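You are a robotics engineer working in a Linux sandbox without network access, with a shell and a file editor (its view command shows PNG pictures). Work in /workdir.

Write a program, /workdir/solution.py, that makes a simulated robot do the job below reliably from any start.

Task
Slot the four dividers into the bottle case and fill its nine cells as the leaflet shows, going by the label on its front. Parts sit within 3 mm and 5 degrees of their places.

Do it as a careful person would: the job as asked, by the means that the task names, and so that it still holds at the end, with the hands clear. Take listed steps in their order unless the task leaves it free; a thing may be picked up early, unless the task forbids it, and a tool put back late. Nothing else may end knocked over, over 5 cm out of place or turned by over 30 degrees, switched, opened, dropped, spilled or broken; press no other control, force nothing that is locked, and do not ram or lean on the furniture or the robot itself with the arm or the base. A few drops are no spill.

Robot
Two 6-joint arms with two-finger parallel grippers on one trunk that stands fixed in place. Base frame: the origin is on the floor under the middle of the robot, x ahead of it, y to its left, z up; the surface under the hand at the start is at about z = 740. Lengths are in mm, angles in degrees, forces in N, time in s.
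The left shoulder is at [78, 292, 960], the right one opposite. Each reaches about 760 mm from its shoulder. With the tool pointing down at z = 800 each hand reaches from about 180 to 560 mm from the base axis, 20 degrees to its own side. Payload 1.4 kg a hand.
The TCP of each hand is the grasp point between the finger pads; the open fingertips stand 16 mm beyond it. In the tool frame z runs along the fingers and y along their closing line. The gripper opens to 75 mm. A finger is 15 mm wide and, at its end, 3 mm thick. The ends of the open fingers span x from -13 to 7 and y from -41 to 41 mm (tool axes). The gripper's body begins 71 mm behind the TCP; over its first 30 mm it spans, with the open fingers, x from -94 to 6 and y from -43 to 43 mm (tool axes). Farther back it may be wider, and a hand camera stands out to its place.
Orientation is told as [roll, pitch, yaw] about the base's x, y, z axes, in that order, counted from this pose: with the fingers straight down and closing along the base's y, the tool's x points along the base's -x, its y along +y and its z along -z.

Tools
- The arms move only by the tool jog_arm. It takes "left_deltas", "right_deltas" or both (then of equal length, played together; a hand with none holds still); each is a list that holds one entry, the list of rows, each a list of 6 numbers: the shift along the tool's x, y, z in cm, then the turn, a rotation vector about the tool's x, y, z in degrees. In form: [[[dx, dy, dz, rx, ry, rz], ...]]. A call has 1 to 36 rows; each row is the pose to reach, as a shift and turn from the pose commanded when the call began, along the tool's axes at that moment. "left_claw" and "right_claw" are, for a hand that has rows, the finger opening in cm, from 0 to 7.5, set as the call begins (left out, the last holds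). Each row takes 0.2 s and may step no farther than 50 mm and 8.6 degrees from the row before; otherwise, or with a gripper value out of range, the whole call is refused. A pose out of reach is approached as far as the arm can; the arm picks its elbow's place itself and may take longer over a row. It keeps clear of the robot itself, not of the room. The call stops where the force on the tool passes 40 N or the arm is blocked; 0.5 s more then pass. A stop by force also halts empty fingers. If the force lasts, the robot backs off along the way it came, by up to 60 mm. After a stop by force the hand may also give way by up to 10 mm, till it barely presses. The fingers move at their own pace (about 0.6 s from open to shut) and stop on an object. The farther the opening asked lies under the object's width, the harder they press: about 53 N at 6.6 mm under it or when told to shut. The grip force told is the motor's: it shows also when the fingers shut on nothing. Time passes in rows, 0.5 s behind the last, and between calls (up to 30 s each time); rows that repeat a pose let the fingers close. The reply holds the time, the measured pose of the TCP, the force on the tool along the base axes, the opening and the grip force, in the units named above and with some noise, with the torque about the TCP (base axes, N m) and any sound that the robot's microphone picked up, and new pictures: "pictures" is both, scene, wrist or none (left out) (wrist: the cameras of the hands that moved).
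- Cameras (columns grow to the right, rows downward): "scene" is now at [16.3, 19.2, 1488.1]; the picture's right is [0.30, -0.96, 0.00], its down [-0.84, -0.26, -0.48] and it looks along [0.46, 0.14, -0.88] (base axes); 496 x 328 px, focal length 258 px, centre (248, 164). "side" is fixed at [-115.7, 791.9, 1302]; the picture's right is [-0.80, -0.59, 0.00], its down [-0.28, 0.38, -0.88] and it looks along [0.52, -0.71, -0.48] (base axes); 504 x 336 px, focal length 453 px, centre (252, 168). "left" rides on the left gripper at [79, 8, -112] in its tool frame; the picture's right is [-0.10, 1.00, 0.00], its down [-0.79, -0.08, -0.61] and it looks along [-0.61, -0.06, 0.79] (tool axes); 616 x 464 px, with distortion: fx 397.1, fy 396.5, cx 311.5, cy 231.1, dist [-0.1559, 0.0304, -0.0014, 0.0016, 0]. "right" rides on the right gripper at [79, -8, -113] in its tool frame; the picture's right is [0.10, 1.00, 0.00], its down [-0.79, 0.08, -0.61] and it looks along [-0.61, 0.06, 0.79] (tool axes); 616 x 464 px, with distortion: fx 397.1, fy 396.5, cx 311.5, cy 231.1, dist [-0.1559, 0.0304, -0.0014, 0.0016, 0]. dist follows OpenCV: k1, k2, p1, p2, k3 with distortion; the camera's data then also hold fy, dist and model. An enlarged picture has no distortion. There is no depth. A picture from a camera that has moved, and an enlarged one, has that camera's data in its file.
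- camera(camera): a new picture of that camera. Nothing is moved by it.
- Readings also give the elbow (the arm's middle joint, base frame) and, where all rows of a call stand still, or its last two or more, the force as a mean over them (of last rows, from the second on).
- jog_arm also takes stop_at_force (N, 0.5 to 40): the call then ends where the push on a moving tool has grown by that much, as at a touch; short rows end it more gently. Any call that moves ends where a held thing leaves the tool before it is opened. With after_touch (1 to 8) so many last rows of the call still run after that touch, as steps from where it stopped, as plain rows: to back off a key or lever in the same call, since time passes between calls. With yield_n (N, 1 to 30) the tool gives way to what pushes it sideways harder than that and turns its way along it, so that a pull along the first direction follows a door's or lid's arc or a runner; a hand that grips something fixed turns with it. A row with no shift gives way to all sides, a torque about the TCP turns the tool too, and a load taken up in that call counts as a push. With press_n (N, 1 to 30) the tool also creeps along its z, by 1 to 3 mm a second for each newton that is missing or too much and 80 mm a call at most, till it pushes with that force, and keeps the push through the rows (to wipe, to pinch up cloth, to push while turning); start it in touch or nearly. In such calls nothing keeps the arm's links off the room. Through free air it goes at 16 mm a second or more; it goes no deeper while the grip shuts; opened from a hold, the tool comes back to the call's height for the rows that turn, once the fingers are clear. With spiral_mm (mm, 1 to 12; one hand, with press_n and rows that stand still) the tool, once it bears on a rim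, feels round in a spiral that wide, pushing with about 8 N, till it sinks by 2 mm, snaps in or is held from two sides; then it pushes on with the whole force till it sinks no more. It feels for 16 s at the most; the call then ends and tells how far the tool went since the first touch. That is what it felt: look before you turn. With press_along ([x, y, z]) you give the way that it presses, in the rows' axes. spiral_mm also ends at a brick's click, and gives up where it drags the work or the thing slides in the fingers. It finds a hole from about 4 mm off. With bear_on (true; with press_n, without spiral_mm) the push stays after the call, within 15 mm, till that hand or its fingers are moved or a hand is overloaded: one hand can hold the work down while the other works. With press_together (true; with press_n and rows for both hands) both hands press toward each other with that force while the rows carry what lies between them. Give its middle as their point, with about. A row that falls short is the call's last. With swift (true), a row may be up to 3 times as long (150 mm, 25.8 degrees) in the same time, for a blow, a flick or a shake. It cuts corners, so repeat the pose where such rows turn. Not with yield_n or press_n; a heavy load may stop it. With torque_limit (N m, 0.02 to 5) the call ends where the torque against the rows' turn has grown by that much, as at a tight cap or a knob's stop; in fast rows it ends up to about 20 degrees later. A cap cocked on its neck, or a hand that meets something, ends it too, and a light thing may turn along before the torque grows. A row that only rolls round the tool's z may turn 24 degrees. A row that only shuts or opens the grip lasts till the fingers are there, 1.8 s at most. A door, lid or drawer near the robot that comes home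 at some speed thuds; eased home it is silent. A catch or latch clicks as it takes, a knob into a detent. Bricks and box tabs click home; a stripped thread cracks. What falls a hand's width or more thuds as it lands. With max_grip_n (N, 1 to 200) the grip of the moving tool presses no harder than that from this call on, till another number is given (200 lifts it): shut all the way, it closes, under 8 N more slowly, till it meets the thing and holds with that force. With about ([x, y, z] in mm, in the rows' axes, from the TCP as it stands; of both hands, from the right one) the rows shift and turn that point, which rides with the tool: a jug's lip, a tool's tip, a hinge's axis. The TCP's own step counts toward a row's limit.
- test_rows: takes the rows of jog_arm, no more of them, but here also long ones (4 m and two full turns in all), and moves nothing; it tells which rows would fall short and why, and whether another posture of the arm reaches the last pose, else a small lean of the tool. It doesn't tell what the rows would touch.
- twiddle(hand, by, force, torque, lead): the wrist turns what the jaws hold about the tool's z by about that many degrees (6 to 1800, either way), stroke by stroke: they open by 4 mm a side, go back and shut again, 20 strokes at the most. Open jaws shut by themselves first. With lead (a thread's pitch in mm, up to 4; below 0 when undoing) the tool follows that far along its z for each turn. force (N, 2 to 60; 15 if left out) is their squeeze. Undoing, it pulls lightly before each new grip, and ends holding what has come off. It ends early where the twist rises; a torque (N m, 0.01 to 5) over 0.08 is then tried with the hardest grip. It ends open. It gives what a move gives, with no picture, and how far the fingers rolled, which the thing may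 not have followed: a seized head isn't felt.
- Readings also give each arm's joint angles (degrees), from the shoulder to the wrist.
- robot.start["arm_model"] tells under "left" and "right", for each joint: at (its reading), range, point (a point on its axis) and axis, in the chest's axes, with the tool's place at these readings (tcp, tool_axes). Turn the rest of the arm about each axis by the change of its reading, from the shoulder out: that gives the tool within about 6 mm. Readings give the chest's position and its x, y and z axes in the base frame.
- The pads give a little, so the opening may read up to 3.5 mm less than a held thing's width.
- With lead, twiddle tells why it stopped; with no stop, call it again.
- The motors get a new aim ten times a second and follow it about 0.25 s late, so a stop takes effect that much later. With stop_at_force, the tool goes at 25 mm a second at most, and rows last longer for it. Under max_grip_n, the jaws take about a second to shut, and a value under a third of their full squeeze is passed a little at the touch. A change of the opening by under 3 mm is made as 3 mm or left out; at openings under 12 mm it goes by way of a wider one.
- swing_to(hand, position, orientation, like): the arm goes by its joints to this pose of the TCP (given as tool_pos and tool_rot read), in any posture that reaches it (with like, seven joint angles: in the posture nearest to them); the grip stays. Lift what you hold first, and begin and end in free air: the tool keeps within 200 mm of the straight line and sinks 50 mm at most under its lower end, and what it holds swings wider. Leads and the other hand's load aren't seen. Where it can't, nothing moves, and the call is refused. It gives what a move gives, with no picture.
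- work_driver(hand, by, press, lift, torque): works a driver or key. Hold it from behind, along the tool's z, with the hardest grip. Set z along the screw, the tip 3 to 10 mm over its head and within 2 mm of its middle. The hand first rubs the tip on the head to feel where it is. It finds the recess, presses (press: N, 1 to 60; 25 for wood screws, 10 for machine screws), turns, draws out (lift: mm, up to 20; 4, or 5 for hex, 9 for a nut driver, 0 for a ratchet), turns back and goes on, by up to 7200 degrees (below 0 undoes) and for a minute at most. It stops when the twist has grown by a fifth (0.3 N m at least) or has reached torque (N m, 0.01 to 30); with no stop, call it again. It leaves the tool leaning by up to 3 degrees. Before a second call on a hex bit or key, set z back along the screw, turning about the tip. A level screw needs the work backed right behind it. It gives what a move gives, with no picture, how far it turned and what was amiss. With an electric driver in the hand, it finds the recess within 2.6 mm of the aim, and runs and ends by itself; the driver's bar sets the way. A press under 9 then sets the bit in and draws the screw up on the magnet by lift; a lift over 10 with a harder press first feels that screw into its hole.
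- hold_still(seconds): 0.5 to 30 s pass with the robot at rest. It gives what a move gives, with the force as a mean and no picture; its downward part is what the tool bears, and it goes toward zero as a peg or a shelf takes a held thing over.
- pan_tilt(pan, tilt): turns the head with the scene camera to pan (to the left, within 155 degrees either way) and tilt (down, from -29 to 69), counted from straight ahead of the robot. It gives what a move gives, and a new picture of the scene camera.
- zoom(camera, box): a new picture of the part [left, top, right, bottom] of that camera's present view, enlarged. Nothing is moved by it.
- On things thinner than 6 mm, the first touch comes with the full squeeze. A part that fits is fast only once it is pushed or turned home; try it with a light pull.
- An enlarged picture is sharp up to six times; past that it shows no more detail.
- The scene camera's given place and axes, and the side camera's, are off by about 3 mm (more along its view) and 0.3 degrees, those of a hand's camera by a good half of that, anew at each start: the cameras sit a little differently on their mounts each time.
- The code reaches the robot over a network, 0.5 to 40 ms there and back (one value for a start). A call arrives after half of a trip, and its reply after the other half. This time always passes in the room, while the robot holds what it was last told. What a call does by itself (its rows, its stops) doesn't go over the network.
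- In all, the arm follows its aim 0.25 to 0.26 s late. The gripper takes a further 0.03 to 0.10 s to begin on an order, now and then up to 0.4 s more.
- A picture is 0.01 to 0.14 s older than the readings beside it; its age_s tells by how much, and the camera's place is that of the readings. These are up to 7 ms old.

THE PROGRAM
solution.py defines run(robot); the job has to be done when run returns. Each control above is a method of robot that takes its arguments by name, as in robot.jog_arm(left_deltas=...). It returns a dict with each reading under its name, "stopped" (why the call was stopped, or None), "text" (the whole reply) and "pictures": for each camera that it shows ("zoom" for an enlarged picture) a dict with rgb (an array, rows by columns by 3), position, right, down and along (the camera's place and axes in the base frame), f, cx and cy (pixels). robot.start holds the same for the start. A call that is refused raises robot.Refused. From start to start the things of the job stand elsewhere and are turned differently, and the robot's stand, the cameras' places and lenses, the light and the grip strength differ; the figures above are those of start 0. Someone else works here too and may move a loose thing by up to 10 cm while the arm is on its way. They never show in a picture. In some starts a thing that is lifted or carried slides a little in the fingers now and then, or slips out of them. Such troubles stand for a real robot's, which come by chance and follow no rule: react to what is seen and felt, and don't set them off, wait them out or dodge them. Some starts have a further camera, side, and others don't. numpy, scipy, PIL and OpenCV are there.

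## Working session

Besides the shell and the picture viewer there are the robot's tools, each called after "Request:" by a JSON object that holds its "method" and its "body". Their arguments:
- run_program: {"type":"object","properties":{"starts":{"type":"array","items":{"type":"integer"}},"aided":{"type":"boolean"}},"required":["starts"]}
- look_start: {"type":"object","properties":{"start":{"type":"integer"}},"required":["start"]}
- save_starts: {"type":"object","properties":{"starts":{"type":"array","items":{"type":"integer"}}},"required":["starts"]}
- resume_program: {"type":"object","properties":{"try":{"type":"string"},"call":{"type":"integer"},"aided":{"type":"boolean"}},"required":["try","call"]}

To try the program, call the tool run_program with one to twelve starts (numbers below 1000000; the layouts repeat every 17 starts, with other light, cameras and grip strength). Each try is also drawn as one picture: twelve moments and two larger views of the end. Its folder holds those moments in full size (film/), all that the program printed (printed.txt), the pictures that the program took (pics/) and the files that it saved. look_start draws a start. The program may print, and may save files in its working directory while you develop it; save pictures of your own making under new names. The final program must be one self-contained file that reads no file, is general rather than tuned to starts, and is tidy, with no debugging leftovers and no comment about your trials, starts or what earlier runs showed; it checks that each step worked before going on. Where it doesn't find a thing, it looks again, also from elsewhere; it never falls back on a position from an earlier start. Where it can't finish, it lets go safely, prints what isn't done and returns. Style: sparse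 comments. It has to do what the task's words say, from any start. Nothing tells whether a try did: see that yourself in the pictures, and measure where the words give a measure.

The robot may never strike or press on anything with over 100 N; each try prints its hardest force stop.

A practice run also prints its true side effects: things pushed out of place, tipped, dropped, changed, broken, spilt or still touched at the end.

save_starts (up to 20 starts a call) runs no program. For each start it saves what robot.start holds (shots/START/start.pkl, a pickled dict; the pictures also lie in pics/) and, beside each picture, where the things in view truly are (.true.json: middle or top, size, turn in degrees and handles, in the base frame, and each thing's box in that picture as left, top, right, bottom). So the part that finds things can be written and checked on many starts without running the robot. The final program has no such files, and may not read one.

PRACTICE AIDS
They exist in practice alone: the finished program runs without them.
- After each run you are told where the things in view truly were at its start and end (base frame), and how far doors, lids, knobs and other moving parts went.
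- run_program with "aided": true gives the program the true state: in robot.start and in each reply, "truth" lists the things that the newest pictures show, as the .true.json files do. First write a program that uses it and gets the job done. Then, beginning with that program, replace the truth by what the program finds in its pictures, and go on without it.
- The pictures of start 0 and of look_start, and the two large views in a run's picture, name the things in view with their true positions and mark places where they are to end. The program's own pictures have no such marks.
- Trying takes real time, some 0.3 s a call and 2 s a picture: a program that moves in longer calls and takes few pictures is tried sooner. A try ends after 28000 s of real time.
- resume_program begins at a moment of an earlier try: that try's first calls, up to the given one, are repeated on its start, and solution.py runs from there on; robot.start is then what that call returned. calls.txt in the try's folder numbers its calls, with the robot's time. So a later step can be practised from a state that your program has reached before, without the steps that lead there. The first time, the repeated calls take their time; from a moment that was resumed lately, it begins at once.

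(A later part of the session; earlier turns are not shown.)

```bash
cd /workdir && cat lib/f_plan.py lib/g_sight.py
```

```text
# Routes

HEAD = np.array([16.0, 0, 1488])
GROUND = np.array([block(-500, 1500, -1500, 1500, 0, TABLE)])
BLANKET = np.array([block(160, 1500, -1500, 1500, 0, TABLE + 140)])    # whatever may have been moved
POSTS = np.array([prism(800, 1250, 55, 55) @ shift(-x, -y, 0) for x, y in ((65, 300), (65, -300), (-40, 0))])


def clearance(arm, q, solids, balls):
    """How far the hand, with what rides on it, and the wrist stay from the solids."""
    frames = arm.frames(q)
    hand = distance(np.vstack([solids, POSTS]), apply(frames[-1], balls[:, :3])) - balls[:, 3]
    elbow, pivot = origin(frames[1]), origin(frames[2])
    forearm = distance(solids, np.stack([pivot, (2 * pivot + elbow) / 3, (pivot + 2 * elbow) / 3], -2)) - 46
    return np.minimum(hand.min(-1), forearm.min(-1))


def overhead(arm, q, solids, balls):
    """The nearest joint angles, higher up or drawn in, that keep well clear of the solids."""
    T = arm.frames(q)[-1]
    inward = turn(Z, bearing(origin(arm.foot) - origin(T)))
    up, back, tilt = grid(np.arange(0, 260, 15), np.arange(0, 200, 20), (0, 12, 25)).T
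    moved = shift(*origin(T)) @ inward @ shift(back, 0, up) @ turn(Y, tilt) @ inv(inward) @ shift(*-origin(T)) @ T
    options = np.vstack([q, arm.within(arm.solve(moved))])
    cost = norm((options - q) * LEVERS, axis=1) + np.r_[0, back + 4 * tilt]
    return options[(cost + 100 * np.maximum(20 - clearance(arm, options, solids, balls), 0)).argmin()]


def route(arm, start, goal, solids, balls):
    """Corners of a clear way in joint space, from a lazily checked roadmap; wide berths first."""
    def apart(a, b):
        return norm((a - b) * LEVERS, axis=-1)

    ends = np.array([start, goal])
    room = clearance(arm, ends, solids, balls)
    freedom = min(arm.freedom(ends).min(), 1) - 0.1

    def clear(q, berth):
        wanted = np.minimum(berth, (room - 2 + 0.1 * apart(q[:, None], ends)).min(1))
        return (clearance(arm, q, solids, balls) > wanted) & (arm.freedom(q) > freedom)

    random = arm.world.random
    for berth, count in ((30, 300), (18, 600), (11, 1200)):
        along = np.clip(random.uniform(-0.4, 1.4, (count, 1)), 0, 1)
        size = random.choice([15, 35, 70, 120], (count, 1))
        nodes = start + along * (goal - start) + random.normal(size=(count, 6)) * size / LEVERS * [1, 1, 1, 1, 0.5, 0.5]
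        nodes = np.vstack([ends, nodes[clear(nodes, berth + 3)][:300]])
        cost = apart(nodes[:, None], nodes) + 60
        checked = set()
        for _ in range(count // 2):
            before = dijkstra(cost, indices=0, return_predecessors=True)[1]
            way = [1]
            while way[0] > 0:
                way.insert(0, before[way[0]])
            if way[0] < 0:
                break
            for a, b in zip(way, way[1:]):
                steps = np.linspace(nodes[a], nodes[b], int(cost[a, b] / 10))
                if (a, b) not in checked and not (clear(steps[::4], berth).all() and clear(steps, berth).all()):
                    cost[a, b] = cost[b, a] = np.inf
                    cost[a] *= 1.01
                    cost[:, b] *= 1.01
                    break
                checked.add((a, b))
            else:
                return nodes[way[1:]]
    return None


# Plans

Place = namedtuple('Place', 'kind colour pose')
Pick = namedtuple('Pick', 'cost arm thing grip place')    # with no place, the bottle is set down on the way


def seat(x, y, yaw=0):
    return shift(x * Case.groove, y * Case.groove, Case.floor) @ turn(Z, yaw)


# The leaflet's steps; its rows run from the back of the case to the label.
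CELLS = [['green', 'orange', 'purple'],
         ['purple', 'green', 'orange'],
         ['orange', 'purple', 'green']]
PLACES = ([Place(Divider, 'brown', seat(0, y)) for y in (1, -1)]
          + [Place(Divider, 'white', seat(x, 0, 90)) for x in (1, -1)]
          + [Place(Bottle, colour, seat(2 * row.index(colour) - 2, 2 - 2 * k))
             for colour in ('green', 'orange', 'purple') for k, row in enumerate(CELLS)])

BACK = 45.0                          # the hand comes in along its fingers from this far
RISE = {type(None): 25.0, Rack: 32.0, Case: 98.0}    # how far up a thing is free of what it stands in
DETOUR = 8.0                         # the cost of setting a bottle down to grip it anew


class Planner:
    """Weighs grips and spots by the freedom of the joints and the room around the hand."""

    def __init__(self, world, case, rack, leaflet):
        self.world, self.case, self.rack, self.leaflet = world, case, rack, leaflet
        self.bounds = None

    def mark_table(self):
        """The table reaches at least as far as the things on it."""
        feet = np.vstack([apply(t.pose(), t.footprint) for t in self.world.things
                          if t.known and t.parent is None and t is not self.leaflet])
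        self.bounds = feet.min(0)[:2] - 1, feet.max(0)[:2] + 1

    def on_table(self, points):
        return ((points[..., :2] > self.bounds[0]) & (points[..., :2] < self.bounds[1])).all(-1)

    def obstacles(self, arm, *ignored):
        solids = [self.world.solids([t for t in self.world.things if t not in ignored]), GROUND, PLATE]
        solids += [other.solids() for other in self.world.arms if other is not arm]
        if self.leaflet.known:
            solids.append([block(origin(self.leaflet.pose())[0] + 150, 1500, -1500, 1500, 0, TABLE + 200)])
        return np.vstack(solids)

    def rate(self, arm, thing, T, rise, solids=None, grips=None):
        """The cost of each grip in each of the thing's turns, at this pose; inf where it cannot be had."""
        tools = T @ thing.turns @ (thing.grips if grips is None else grips)[:, None]
        q = arm.solve(np.stack([tools, shift(0, 0, rise) @ tools,
                                tools @ shift(0, 0, -BACK / 2), tools @ shift(0, 0, -BACK)]))
        freedom = arm.freedom(q).min(0)
        room = np.where(freedom > 1.5, 30.0, 0)
        if solids is not None:
            room[room > 0] = clearance(arm, q[:, room > 0], solids, arm.balls(thing.opening)).min(0, initial=30)
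        cost = (8 / np.maximum(freedom, 1) + 30 / np.maximum(room, 1) + 3 * (1 + tools[..., 2, 2])
                + (q[0, ..., 5] / 80) ** 2 + (q[0, ..., 4] / 40 - 2.25) ** 2)
        return np.where(room > 4, cost, np.inf)

    def rate_place(self, arm, thing, place, solids=None, grips=None, case=None):
        """The same at a place in the case, where a tilted hand sees less."""
        grips = thing.grips if grips is None else grips
        case = self.case.pose() if case is None else case
        tilts = np.degrees(np.arccos(np.clip(-grips[:, 2, 2], -1, 1)))
        blindness = (np.maximum(tilts - 8, 0) / (8 if place.kind is Bottle else 14)) ** 2
        return self.rate(arm, thing, case @ place.pose, RISE[Case] + 10, solids, grips) + blindness[:, None]

    def rate_pick(self, arm, thing, *ignored):
        return self.rate(arm, thing, thing.pose(), RISE[type(thing.parent)], self.obstacles(arm, thing, *ignored))

    def spots(self, bottle):
        """Free spots on the table, spread over it, and the cost of their narrowness."""
        points = grid(np.arange(200, 640, 15), np.arange(-400, 500, 15), [TABLE])
        others = self.world.solids([t for t in self.world.things if t is not bottle])
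        room = np.minimum(distance(others, points + [0, 0, 3]), distance(others, points + [0, 0, 80]))
        usable = (room > 45) & self.on_table(points - 21) & self.on_table(points + 21)
        usable &= ~hidden(others, points + [0, 0, 30], HEAD)
        chosen = []
        for i in np.flatnonzero(usable)[np.argsort(-room[usable])]:
            if all(norm(points[i] - points[j]) > 44 for j in chosen):
                chosen.append(i)
        return shift(*points[chosen].T), 100 / np.minimum(room[chosen], 100)

    def onward(self, bottle, spots, places):
        """From each spot, the cost of the best way into one of the places."""
        best = np.full(len(spots), np.inf)
        for arm in self.world.arms:
            solids = self.obstacles(arm, bottle)
            put = np.min([self.rate_place(arm, bottle, place, solids).min(1) for place in places], 0)
            usable = put < put.min() + 10
            for k, spot in enumerate(spots if usable.any() else []):
                pick = self.rate(arm, bottle, spot, 25, solids, bottle.grips[usable]).min(1)
                best[k] = min(best[k], (pick + put[usable]).min())
        return best

    def stopover(self, arm, bottle, places, grips):
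        """For each grip, the cost and the pose of the best spot to set the bottle down."""
        spots, costs = self.spots(bottle)
        costs = costs + np.minimum(self.onward(bottle, spots, places), 100)
        solids = self.obstacles(arm, bottle)
        best, poses = np.full(len(grips), np.inf), np.zeros((len(grips), 4, 4))
        for k in np.argsort(costs):
            if costs[k] > best.max():
                break
            cost = self.rate(arm, bottle, spots[k], 25, solids, grips) + costs[k]
            better = cost.min(1) < best
            best[better], poses[better] = cost.min(1)[better], spots[k] @ bottle.turns[cost.argmin(1)[better]]
        return best, poses

    def choose(self, things, places):
        """The best pick among these things for these places."""
        picks, starts = [Pick(np.inf, None, None, None, None)], []

        def offer(arm, thing, start, rest, place):
            i, j = np.unravel_index((start + rest[:, None]).argmin(), start.shape)
            picks.append(Pick(start[i, j] + rest[i], arm, thing, thing.turns[j] @ thing.grips[i], place))
            picks.sort(key=lambda pick: pick.cost)

        for arm in self.world.arms:
            ends = [self.rate_place(arm, things[0], place, self.obstacles(arm)).min(1) for place in places]
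            for thing in things:
                start = self.rate_pick(arm, thing)
                starts.append((start.min(), arm, thing, start))
                for place, end in zip(places, ends):
                    offer(arm, thing, start, end, place)
        for least, arm, thing, start in sorted(starts, key=lambda entry: entry[0]):
            if isinstance(thing, Bottle) and least + DETOUR + 10 < picks[0].cost:
                usable = np.isfinite(start.min(1))
                rest = np.full(len(usable), np.inf)
                rest[usable] = self.stopover(arm, thing, places, thing.grips[usable])[0]
                offer(arm, thing, start, rest + DETOUR, None)
                if picks[0].cost < 60:
                    break
        return picks[0]

    def blockers(self, things, others):
        """Those of the others without which one of the things could be gripped."""
        return [other for other in others if any(np.isfinite(self.rate_pick(arm, thing, other)).any()
                                                 for arm in self.world.arms for thing in things)]

    def case_effort(self, places, T):
        """The cost of all these places with the case at this pose; dividers come from the rack's side."""
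        samples = {type(t): t for t in self.world.things}
        nearest = min(self.world.arms, key=lambda arm: norm(origin(arm.foot) - origin(self.rack.home)))
        return sum(min(60, *(self.rate_place(arm, samples[place.kind], place, case=T).min()
                             for arm in (self.world.arms if place.kind is Bottle else [nearest])))
                   for place in places)

    def rack_effort(self, places, T):
        """The cost of the dividers that are left, with the rack at this pose."""
        total = 0
        for divider in self.rack.parts():
            costs = [self.rate(arm, divider, T @ divider.nominal, RISE[Rack]).min(1)
                     + self.rate_place(arm, divider, place, self.obstacles(arm)).min(1)
                     for arm in self.world.arms for place in places if place.colour == divider.colour]
            total += np.min(costs, initial=60)
        return total

    def drag(self, thing, effort, gain):
        """The arm, the grip and the goal for sliding a thing to where the effort is less by that gain."""
        T = thing.pose()
        others = self.world.solids([t for t in self.world.things if t is not thing and t.parent is not thing])
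        room = min(12, distance(others, apply(T, thing.footprint)).min() - 1)

        def total(goal):
            away = norm(origin(goal - thing.home))
            return effort(goal) + away / 15 + (away > 46) * (25 + away / 8)

        steps = chain(turn(Z, np.arange(0, 360, 20)), shift([20, 32, 43, 60, 80, 110, 150], 0, 0))
        goals = [shift(*origin(step)) @ T for step in steps] + [shift(*origin(thing.home - T)) @ T]
        options = []
        for goal in goals:
            swept = apply(np.linspace(T, goal, 6), thing.footprint)
            if distance(others, swept).min() > room and self.on_table(swept[-1]).mean() > 0.8:
                options.append((total(goal), goal))
        limit = total(T) - gain
        for cost, goal in sorted(options, key=lambda option: option[0]):
            if cost > limit:
                break
            grips = []
            for arm in self.world.arms:
                costs = (self.rate(arm, thing, T, 0, self.obstacles(arm, thing))
                         + self.rate(arm, thing, goal, 0, self.obstacles(arm, thing, *thing.parts())))
                grips.append((costs.min(), arm, thing.grips[costs.argmin()]))
            cost, arm, grip = min(grips, key=lambda entry: entry[0])
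            if cost < np.inf:
                return arm, grip, goal
        return None


# Looking

def box(x0, x1, y0, y1, z0, z1):
    return grid((x0, x1), (y0, y1), (z0, z1))


WORKPLACE = np.vstack([box(190, 760, -400, 540, TABLE, TABLE), box(260, 760, -300, 300, 880, 880)])


class Head:
    def __init__(self, robot, world):
        self.robot, self.world = robot, world
        self.error = world.allot(np.zeros(6))
        self.nominal = self.whole = None

    def turn(self, pan, tilt):
        picture = self.robot.pan_tilt(pan=pan, tilt=tilt)['pictures']['scene']
        self.nominal = camera_pose(picture)
        self.world.reset(self.error, covariance([3, 3, 5, 0.35, 0.35, 0.35]))
        self.whole = View(picture, self.pose)

    def pose(self, x):
        return self.nominal @ motion(x[..., self.error])

    def look(self, points):
        """An enlarged picture of what lies among these points."""
        uv = self.whole.project(apply(inv(self.pose(self.world.x)), points))
        low = np.clip(uv.min(0) - 2, 0, self.whole.size - 20)
        high = np.clip(uv.max(0) + 2, low + 20, self.whole.size)
        picture = self.robot.zoom(camera='scene', box=[*map(float, low), *map(float, high)])['pictures']['zoom']
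        self.nominal = camera_pose(picture)
        return self.world.view(picture, self.pose)


def viewpoints(arm, target, solids):
    """Joint angles from which the wrist camera has the target in the free part of its picture."""
    heading, tilt, away = grid(np.arange(-110, 111, 10), np.arange(0, 41, 10), (270, 320, 380, 450)).T
    tools = aim(bearing(target - origin(arm.foot)) + heading, tilt)
    q = arm.solve(shift(*(target - origin(tools @ arm.mount @ shift(0, -0.14 * away, away))).T) @ tools)
    q = q[arm.freedom(q) > 6]
    return q[clearance(arm, q, solids, arm.outline()) > 35]


class Label:
    """Gathers on which side of the case the label is."""
    middle = grid(np.linspace(-42, 42, 8), [-Case.half - 0.5], (31, 43, 55))
    margin = grid((-69, -63, 63, 69), [-Case.half - 0.5], (25, 37, 49, 61))

    def __init__(self, world, case):
        self.world, self.case = world, case
        self.votes = np.zeros(4)

    def facing(self, eyes):
        """For each eye and side, the sine of the angle under which it is seen."""
        frames = self.case.pose() @ Case.sides @ shift(0, -Case.half, 43)
        rays = eyes[:, None] - origin(frames)
        return -(rays * frames[:, :3, 1]).sum(2) / norm(rays, axis=2)

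    def read(self, view):
        camera = view.pose(self.world.x)
        for k in np.flatnonzero(self.facing(origin(camera)[None])[0] > 0.15):
            warmth = []
            for points in (apply(Case.sides[k], self.middle), apply(Case.sides[k], self.margin)):
                points = points[self.world.visible(view, self.case, points, self.world.x)]
                if len(points) >= 6:
                    uv = view.project(apply(inv(camera) @ self.case.pose(), points))
                    warmth.append(np.median(sample(view.features, uv)[:, 1]))
            if len(warmth) == 2 and warmth[1] > 0.3:
                ratio = warmth[0] / warmth[1]
                self.votes[k] += int(ratio < 0.55) - int(ratio > 0.75)

    def side(self):
        """The side that shows the label, or the only one left; None while that is open."""
        if (self.votes > 0).sum() == 1 or (self.votes < 0).sum() == 3:
            return self.votes.argmax()
        return None


class Watch:
    """Keeps track of where the things are."""

    def __init__(self, robot, world):
        self.world = world
        self.head = Head(robot, world)
        self.case, self.rack, self.leaflet = (world.add(kind) for kind in (Case, Rack, Leaflet))
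        self.dividers = [world.add(Divider, colour) for colour in ('brown', 'brown', 'white', 'white')]
        self.bottles = [world.add(Bottle, colour) for colour in HUES for _ in range(3)]
        self.loose = [self.case, self.rack] + self.bottles
        self.rack.put(np.eye(4), 0)
        for divider, slot in zip(self.dividers, Rack.slots):
            divider.put(slot, Divider.play, self.rack)
        self.rack.lose()

    def standing(self):
        return [t for t in self.loose if t.known and t.parent is None]

    def missing(self):
        return [t for t in self.loose if t.nominal is None]

    def moved(self, view):
        """The things that are clearly not where they were."""
        fits = [(thing, *self.world.fit(view, thing, thing.sliding(2.5, 2))[:2]) for thing in self.standing()]
        return [thing for thing, agreeing, shown in fits if shown >= 30 and agreeing < 0.35 * shown]

    def seek(self, view):
        absent = set()
        for thing in [self.leaflet] * (not self.leaflet.known) + self.missing():
            if str(thing) not in absent and not self.world.find(view, thing):
                absent.add(str(thing))

    def survey(self):
        """Checks every thing with the head's camera, and seeks those that have gone."""
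        view = self.head.look(WORKPLACE)
        moved = self.moved(view)
        for thing in moved:
            thing.lose()
        self.seek(view)
        for y in (-500, -100, 250):
            if self.missing():
                self.seek(self.head.look(box(160, 800, y, y + 450, TABLE, TABLE + 100)))
        return moved

    def sort_dividers(self, view):
        """The two with the warmer faces are brown."""
        warmth = []
        for divider in self.dividers:
            points = grid(np.linspace(-65, 65, 14), (-2, 2), (58, 64, 70))
            points = points[self.world.visible(view, divider, points, self.world.x)]
            if len(points) < 5:
                return
            warmth.append(np.median(self.world.colours(view, apply(divider.pose(), points))[:, 1]))
        for divider, rank in zip(self.dividers, np.argsort(np.argsort(warmth))):
            divider.colour = 'white' if rank < 2 else 'brown'
```

```bash
cd /workdir && cat lib/h_hand.py lib/i_job.py lib/z_dev.py
```

```text
# Handling

def pause_at(arm):
    return arm.solve(shift(240, 480 * arm.side, 990) @ aim(40 * arm.side, 15))


class Handler:
    """Moves the arms, takes things and puts them away, looking before each step."""

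    def __init__(self, world, watch, planner):
        self.world, self.watch, self.planner = world, watch, planner
        self.case = watch.case
        self.vouched = []

    def obstacles(self, arm):
        return self.planner.obstacles(arm, arm.load)

    def go(self, arm, goal, solids, speed=200):
        if norm((goal - arm.q) * LEVERS) < 3:
            return
        corners = route(arm, arm.q, goal, solids, arm.outline())
        if corners is None:
            raise Trouble('no clear way for the %s arm' % arm.name)
        for corner in corners:
            self.check(arm.follow([corner], speed))

    def cross(self, arm, goal):
        """Passes high over the table to a pose above the goal."""
        solids = self.obstacles(arm)
        covered = np.vstack([solids, BLANKET])
        self.go(arm, overhead(arm, arm.q, covered, arm.outline()), solids, 120)
        self.go(arm, overhead(arm, goal, covered, arm.outline()), covered)

    def park(self, arm):
        if norm((pause_at(arm) - arm.q) * LEVERS) > 90:
            self.cross(arm, pause_at(arm))

    @staticmethod
    def check(stopped):
        if stopped:
            raise Trouble(stopped)

    def glance(self, view):
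        """Stops the step if a thing has been moved; one that a survey has vouched for is let be."""
        moved = [thing for thing in self.watch.moved(view) if thing not in self.vouched]
        self.vouched += moved
        if moved:
            raise Trouble('the %s has been moved' % moved[0])

    def arrive(self, arm, goal):
        for other in self.world.arms:
            if other is not arm:
                self.park(other)
        self.cross(arm, arm.solve(goal))
        self.glance(self.watch.head.look(WORKPLACE))

    def spot(self, view, thing, mm):
        """Measures anew where a thing stands, by way of what it stands in."""
        base = thing.parent or thing
        seen = self.world.observe(view, base, base.sliding(mm, mm / 2), base.sliding(10, 6))
        if seen is False:
            raise Trouble('the %s is not where it was' % base)
        if base is not thing:
            self.world.observe(view, thing, thing.play)
        return seen

    def spot_load(self, view, arm, slip):
        grip = inv(arm.held())
        spreads = [covariance(k * np.array([1, 0.02, 1.5, 0.02, 1.5, 0.02]), grip) for k in (slip, 4, 12)]
        return self.world.observe(view, arm.load, *spreads)

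    def seize(self, arm, thing, grip):
        def tool(back):
            return thing.pose() @ grip @ shift(0, 0, -back)

        arm.grip(thing.opening)
        self.arrive(arm, tool(BACK))
        view = arm.look()
        seen = self.spot(view, thing, 3)
        self.glance(view)
        if norm(origin(arm.pose() - tool(BACK))) > 15:
            self.go(arm, arm.solve(tool(BACK)), self.obstacles(arm), 100)
            seen = self.spot(arm.look(), thing, 1)
        if not seen and not self.spot(self.watch.head.look(surroundings(thing.pose())), thing, 1):
            raise Trouble('the %s is out of sight' % thing)
        try:
            self.check(arm.line(tool(26)))
            self.check(arm.line(tool(0), 40))
            if norm(origin(arm.pose() - tool(0))) > 1.5:
                self.check(arm.line(tool(0), 40))
            if norm(origin(arm.pose() - tool(0))) > 4:
                raise Trouble('the hand did not get round the %s' % thing)
            arm.grip(0)
            if not holds(arm, thing):
                raise Trouble('the grip on the %s failed' % thing)
        except Trouble:
            self.let_go(arm, thing)
            raise

    def let_go(self, arm, thing):
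        arm.grip(thing.opening)
        arm.load = None
        back = arm.pose() @ shift(0, 0, -np.linspace(5, BACK, 9))
        arm.follow(arm.within(arm.solve(back)), 80)

    def take(self, arm, thing, grip):
        rise = RISE[type(thing.parent)]
        self.seize(arm, thing, grip)
        # The fingers centre the thing and turn it parallel to themselves.
        askew = twist(inv(arm.pose()) @ thing.pose() @ grip) * [1, 0, 1, 0, 1, 0]
        thing.put(arm.pose() @ motion(askew) @ inv(grip), covariance([0.7, 0.5, 0.7, 0.4, 0.5, 0.4], grip), arm)
        arm.load = thing
        self.check(arm.line(shift(0, 0, rise) @ arm.pose(), free=False))

    def set_down(self, arm, spot):
        bottle = arm.load

        def tool(height):
            return shift(0, 0, height) @ spot @ inv(arm.held())

        self.arrive(arm, tool(25))
        self.spot_load(arm.look(), arm, 1)
        self.spot_load(self.watch.head.look(surroundings(bottle.pose())), arm, 0.1)
        self.go(arm, arm.solve(tool(25)), self.obstacles(arm), 100)
        self.check(arm.line(tool(6)))
        self.check(arm.line(tool(-2), 25, free=False))
        T = shift(*origin(bottle.pose())[:2], TABLE)
        bottle.put(T, bottle.sliding(2, 0, T))
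        self.let_go(arm, bottle)

    def insert(self, arm, seat):
        """Lowers the load onto this seat of the case; True once it is down."""
        thing, case = arm.load, self.case

        def tool(height):
            return case.pose() @ shift(0, 0, height) @ seat @ inv(arm.held())

        def offset():
            return origin(inv(case.pose() @ seat) @ thing.pose())

        def measure(mm, slip):
            seen = []
            for look in (arm.look, lambda: self.watch.head.look(surroundings(case.pose(), 190))):
                view = look()
                seen += [self.spot(view, case, 0.1 if any(seen[::2]) else mm),
                         self.spot_load(view, arm, 0.05 if any(seen[1::2]) else slip)]
            if not any(seen[1::2]):
                raise Trouble('the %s does not show in the hand' % thing)

        gate = tool(RISE[Case] + 10)
        self.arrive(arm, shift(*gate[:2, 2] * -170, 0) @ gate)
        view = arm.look()
        self.spot(view, case, 3)
        self.spot_load(view, arm, 1)
        self.go(arm, arm.solve(tool(RISE[Case] + 10)), self.obstacles(arm), 100)
        for attempt in range(4):
            self.check(arm.line(tool(RISE[Case] - 2), 40))
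            measure(0.3 + attempt, 0.5 + attempt)
            self.check(arm.line(tool(thing.brink + 6), 30))
            for _ in range(4):
                self.check(arm.line(tool(thing.brink), 30))
                if norm(offset()[:2]) < thing.tolerance:
                    break
            try:
                for height in (66, 35, 10):
                    self.check(arm.line(tool(height), 30 if height > 60 else 60, free=False))
                    if offset()[2] > height + 8:
                        break
                else:
                    for push in (2, 8, 16):
                        self.check(arm.line(tool(-push), 30, free=False))
                        if offset()[2] < 3:
                            break
                    return
            except Trouble:
                pass
            self.check(arm.line(tool(RISE[Case] + 10), free=False))
        raise Trouble('the %s does not go in' % thing)

    def slide(self, thing, arm, grip, goal):
        self.seize(arm, thing, grip)
        start, held = thing.pose(), inv(arm.pose()) @ thing.pose()
        lead = np.zeros(3)
        try:
            for _ in range(3):
                self.check(arm.line(shift(*lead) @ goal @ inv(held), 40, free=False))
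                short = origin(goal - arm.pose() @ held) * [1, 1, 0]
                if norm(short) < 3:
                    break
                lead += short
        finally:
            now = arm.pose() @ held
            T = shift(*origin(now)[:2], origin(start)[2]) @ turn(Z, bearing(now[:3, 0]))
            thing.put(T, thing.sliding(3, 3, T))
            arm.synchronise()
            self.let_go(arm, thing)
        self.spot(arm.look(), thing, 1)


def holds(arm, thing):
    return max(thing.thickness - 5, 0.7) < arm.width < thing.thickness + 3


def surroundings(T, height=140):
    return origin(T) + box(-105, 105, -105, 105, 0, height)


# The job

class Job:
    def __init__(self, robot):
        self.robot = robot
        self.world = World()
        self.arms = [Arm(robot, self.world, name) for name in ('left', 'right')]
        self.watch = Watch(robot, self.world)
        self.case, self.rack = self.watch.case, self.watch.rack
        self.planner = Planner(self.world, self.case, self.rack, self.watch.leaflet)
        self.handler = Handler(self.world, self.watch, self.planner)
        self.label = Label(self.world, self.case)
        self.places = None
        self.filled = {}
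        self.visited = {arm: [] for arm in self.arms}
        self.sure = self.stopover = False

    def open_places(self):
        return [place for k, place in enumerate(self.places) if k not in self.filled]

    def take_stock(self):
        for arm in self.arms:
            if arm.load and not holds(arm, arm.load):
                arm.load.lose()
                arm.load = None
        for arm in self.arms:
            self.handler.park(arm)
        if self.watch.head.nominal is None:
            self.watch.head.turn(5, 58)
        if self.watch.survey():
            self.handler.vouched = []
        if not (self.case.known and self.rack.known):
            raise Trouble('the case or the rack is not to be seen')
        if self.case.home is None:
            self.case.home, self.rack.home = self.case.pose(), self.rack.pose()
            self.planner.mark_table()
            view = self.watch.head.look(surroundings(self.rack.pose(), 90))
            self.handler.spot(view, self.rack, 0)
            self.watch.sort_dividers(view)
            view = self.watch.head.look(surroundings(self.case.pose(), 90))
            self.handler.spot(view, self.case, 0)
            self.label.read(view)
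        self.sure = True

    def view_case(self, arm):
        """Looks at the case from a new posture, if it can at a side of which nothing is known."""
        solids = np.vstack([self.handler.obstacles(arm), BLANKET])
        q = viewpoints(arm, origin(self.case.pose()) + [0, 0, 50], solids)
        if not len(q):
            raise Trouble('the %s hand has no view of the case' % arm.name)
        if self.visited[arm]:
            score = norm((q[:, None] - self.visited[arm]) * LEVERS, axis=2).min(1)
            if self.label.side() is None:
                facing = self.label.facing(origin(arm.frames(q)[-1] @ arm.mount))
                score += 1000 * np.clip(facing[:, self.label.votes == 0], 0, 0.35).sum(1)
        else:
            score = -norm((q - np.median(q, 0)) * LEVERS, axis=1)
        self.handler.cross(arm, q[score.argmax()])
        self.visited[arm].append(arm.q)
        view = arm.look()
        if not self.handler.spot(view, self.case, 0):
            raise Trouble('the case is out of sight')
        self.label.read(view)
        for thing in self.watch.standing()[1:]:
            self.world.observe(view, thing)

    def prepare(self):
        """Measures the errors of both arms against the case, and finds its label."""
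        for arm in self.arms[::-1]:
            while len(self.visited[arm]) < 5:
                self.view_case(arm)
            self.handler.park(arm)
        for arm in self.arms * 2:
            if self.label.side() is None:
                self.view_case(arm)
                self.handler.park(arm)
        if self.label.side() is None:
            self.label.votes[:] = 0
            raise Trouble('the label is not to be seen')
        front = Case.sides[self.label.side()]
        self.places = [place._replace(pose=front @ place.pose) for place in PLACES]
        self.case.home, self.rack.home = self.case.pose(), self.rack.pose()
        self.draw_near(self.case, self.planner.case_effort, 12)

    def draw_near(self, thing, effort, gain):
        drag = self.planner.drag(thing, lambda T: effort(self.open_places(), T), gain)
        if drag:
            self.handler.slide(thing, *drag)
        return bool(drag)

    def fetch(self, places):
        things = [t for t in self.world.things if type(t) is places[0].kind and t.colour == places[0].colour
                  and t.known and t not in self.filled.values()]
        if not things:
            raise Trouble('no %s is to be seen' % describe(places[0]))
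        pick = self.planner.choose(things, places)
        if pick.cost > 20 and places[0].kind is Divider and self.draw_near(self.rack, self.planner.rack_effort, 5):
            return
        if pick.cost > 60 and self.draw_near(self.case, self.planner.case_effort, 5):
            return
        if pick.cost == np.inf:
            raise Trouble('no %s can be reached' % describe(places[0]))
        self.handler.take(pick.arm, pick.thing, pick.grip)
        self.stopover = pick.place is None

    def deliver(self, arm, places):
        thing, grips = arm.load, inv(arm.held())[None]
        costs = np.array([self.planner.rate_place(arm, thing, place, self.handler.obstacles(arm), grips)[0]
                          for place in places])
        if isinstance(thing, Bottle) and (self.stopover or costs.min() == np.inf):
            cost, spot = self.planner.stopover(arm, thing, places, grips)
            if cost[0] == np.inf:
                raise Trouble('no spot for the %s' % thing)
            self.handler.set_down(arm, spot[0])
            return
        k, j = np.unravel_index(costs.argmin(), costs.shape)
        seat = places[k].pose @ thing.turns[j]
        self.handler.insert(arm, seat)
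        thing.put(self.case.pose() @ seat, thing.play, self.case)
        self.handler.let_go(arm, thing)
        self.filled[[p is places[k] for p in self.places].index(True)] = thing
        self.handler.vouched = []
        self.handler.spot(arm.look(), thing, 1)

    def step(self):
        if not self.sure:
            return self.take_stock()
        if self.places is None:
            return self.prepare()
        first = self.open_places()[0]
        places = [place for place in self.open_places() if place.colour == first.colour]
        for arm in self.arms:
            if arm.load:
                return self.deliver(arm, places)
        return self.fetch(places)

    def work(self):
        troubles = 0
        while troubles < 6 and len(self.filled) < len(PLACES):
            try:
                self.step()
            except (Trouble, self.robot.Refused) as trouble:
                print('Trouble:', trouble)
                troubles += 1
                self.sure = False
        for arm in self.arms:
            self.handler.park(arm)


def describe(place):
    return '%s %s' % (place.colour, place.kind.__name__.lower())


def run(robot):
    Job(robot).work()


# ---- dev hooks
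import pickle, time, os, sys, traceback, copy
np.set_printoptions(precision=2, suppress=True, linewidth=200)
DEV = dict(calls=[], snaps=[], lines=[], t=0, depth=0, views=0, stop=lambda job: False, cpu=0)
def say(*a):
    DEV['lines'].append('%4d %6.1f ' % (len(DEV['calls']), DEV['t']) + '  ' * DEV['depth'] + ' '.join(str(v) for v in a))
class Spy:
    def __init__(s, robot): s.r = robot; s.start = robot.start; s.Refused = robot.Refused
    def __getattr__(s, name):
        def f(**k):
            t0 = time.time()
            try: r = getattr(s.r, name)(**k)
            except s.Refused as e:
                say('REFUSED', name, e); raise
            DEV['t'] = r.get('time_s', DEV['t']); DEV['calls'].append((name, k, {a: b for a, b in r.items() if a != 'text'}, time.time() - t0))
            if r.get('stopped'): say('STOPPED', r['stopped'])
            for a, b in r.items():
                if 'sound' in a or 'hear' in a: say('SOUND', a, b)
            return r
        return f
def snap(W):
    idx = lambda p: None if p is None else ('t', W.things.index(p)) if isinstance(p, Thing) else ('a', W.arms.index(p))
    return dict(x=W.x.copy(), P=np.float64(W.P), things=[(t.nominal, idx(t.parent), t.colour, t.home) for t in W.things],
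                arms=[(a.q, a.slack.copy(), a.width, idx(a.load)) for a in W.arms])
_view = World.view
def view(W, picture, pose):
    v = _view(W, picture, pose); o = pose.__self__
    v.id = len(DEV['snaps']); v.who = getattr(o, 'name', 'head')
    DEV['snaps'].append(dict(snap(W), call=len(DEV['calls']), who=v.who, head=getattr(o, 'nominal', None), fits=[]))
    return v
World.view = view
_fit = World.fit
def fit(W, v, thing, spread=0):
    r = _fit(W, v, thing, spread); caller = sys._getframe(1).f_code.co_name
    rel = lambda x: inv(v.pose(x)) @ thing.pose(x)
    d = twist(inv(rel(W.x)) @ rel(r[2]))
    DEV['snaps'][v.id]['fits'].append((W.things.index(thing), caller, r[0], r[1], r[2].copy(), thing.nominal, spread))
    if (caller == 'observe' and r[1] >= 24 and sys._getframe(2).f_code.co_name not in ('view_case',)) or (caller != 'find' and r[1] >= 24 and r[0] < .5 * r[1]):
        say('v%d %s %s#%d %d/%d' % (v.id, v.who, thing, W.things.index(thing), r[0], r[1]), d, '' if caller == 'observe' else '(check)')
    return r
World.fit = fit
def traced(cls, name, text=lambda *a, **k: '', after=None):
    f = getattr(cls, name)
    def g(*a, **k):
        say(name.upper(), text(*a, **k)); DEV['depth'] += 1
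        try:
            r = f(*a, **k)
            if after: say('->', after(r, *a, **k))
            return r
        except Trouble as e:
            if not hasattr(e, 'said'): say('TROUBLE', e); e.said = 1
            raise
        finally: DEV['depth'] -= 1
    setattr(cls, name, g)
tilt_of = lambda G: round(float(np.degrees(np.arccos(np.clip(-G[2, 2], -1, 1)))))
traced(Job, 'take_stock', after=lambda r, j: [(str(t), origin(t.pose()).round().tolist()) for t in j.watch.loose if t.known and t.parent is None])
traced(Job, 'prepare', after=lambda r, j: (j.label.votes, [(a.name, j.world.x[a.offsets], j.world.x[a.base]) for a in j.arms]))
traced(Handler, 'take', lambda h, a, t, g: '%s %s#%d tilt %d at %s' % (a.name, t, h.world.things.index(t), tilt_of(g), origin(t.pose()).round()), lambda r, h, a, t, g: 'width %.1f' % a.width)
traced(Handler, 'set_down', lambda h, a, s: origin(s))
traced(Handler, 'insert', lambda h, a, s: '%s %s seat %s tilt %d' % (a.name, a.load, origin(s), tilt_of(inv(a.held()))))
traced(Handler, 'slide', lambda h, t, a, g, goal: '%s %s by %s' % (t, a.name, origin(goal - t.pose())), lambda r, h, t, a, g, goal: origin(goal - t.pose()))
_line = Arm.line
def line(a, T, *r, **k):
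    s = _line(a, T, *r, **k); c = DEV['calls'][-1][2]; e = ''
    fr = sys._getframe(1)
    if 'offset' in fr.f_locals: e = 'offset %s' % fr.f_locals['offset']()
    say('line', a.name, 'miss', origin(a.pose() - T), 'F', c.get(a.name + '_wrist_force'), 'w', a.width, e)
    return s
Arm.line = line
_step = Job.step
class Enough(Exception): pass
def step(j):
    if DEV['stop'](j): raise Enough
    return _step(j)
Job.step = step
def run(robot):
    out, sys.stdout = sys.stdout, open('said.txt', 'w'); t0 = time.time(); c0 = time.process_time()
    job = Job(Spy(robot)); DEV['job'] = job
    try: job.work()
    except Enough: pass
    except Exception: say(traceback.format_exc()); print(traceback.format_exc()[-1500:], file=out)
    finally:
        sys.stdout.close(); sys.stdout = out
        C = DEV['calls']
        say('END filled %d calls %d pics %d real %.0f cpu %.0f' % (len(job.filled), len(C), len(DEV['snaps']), time.time() - t0, time.process_time() - c0))
        print(DEV['lines'][-1]); print(open('said.txt').read()[-700:])
        open('log.txt', 'w').write('\n'.join(DEV['lines']) + '\n')
        pickle.dump(dict(start=robot.start, calls=C, snaps=DEV['snaps'], end=snap(job.world)), open('log.pkl', 'wb'))
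```

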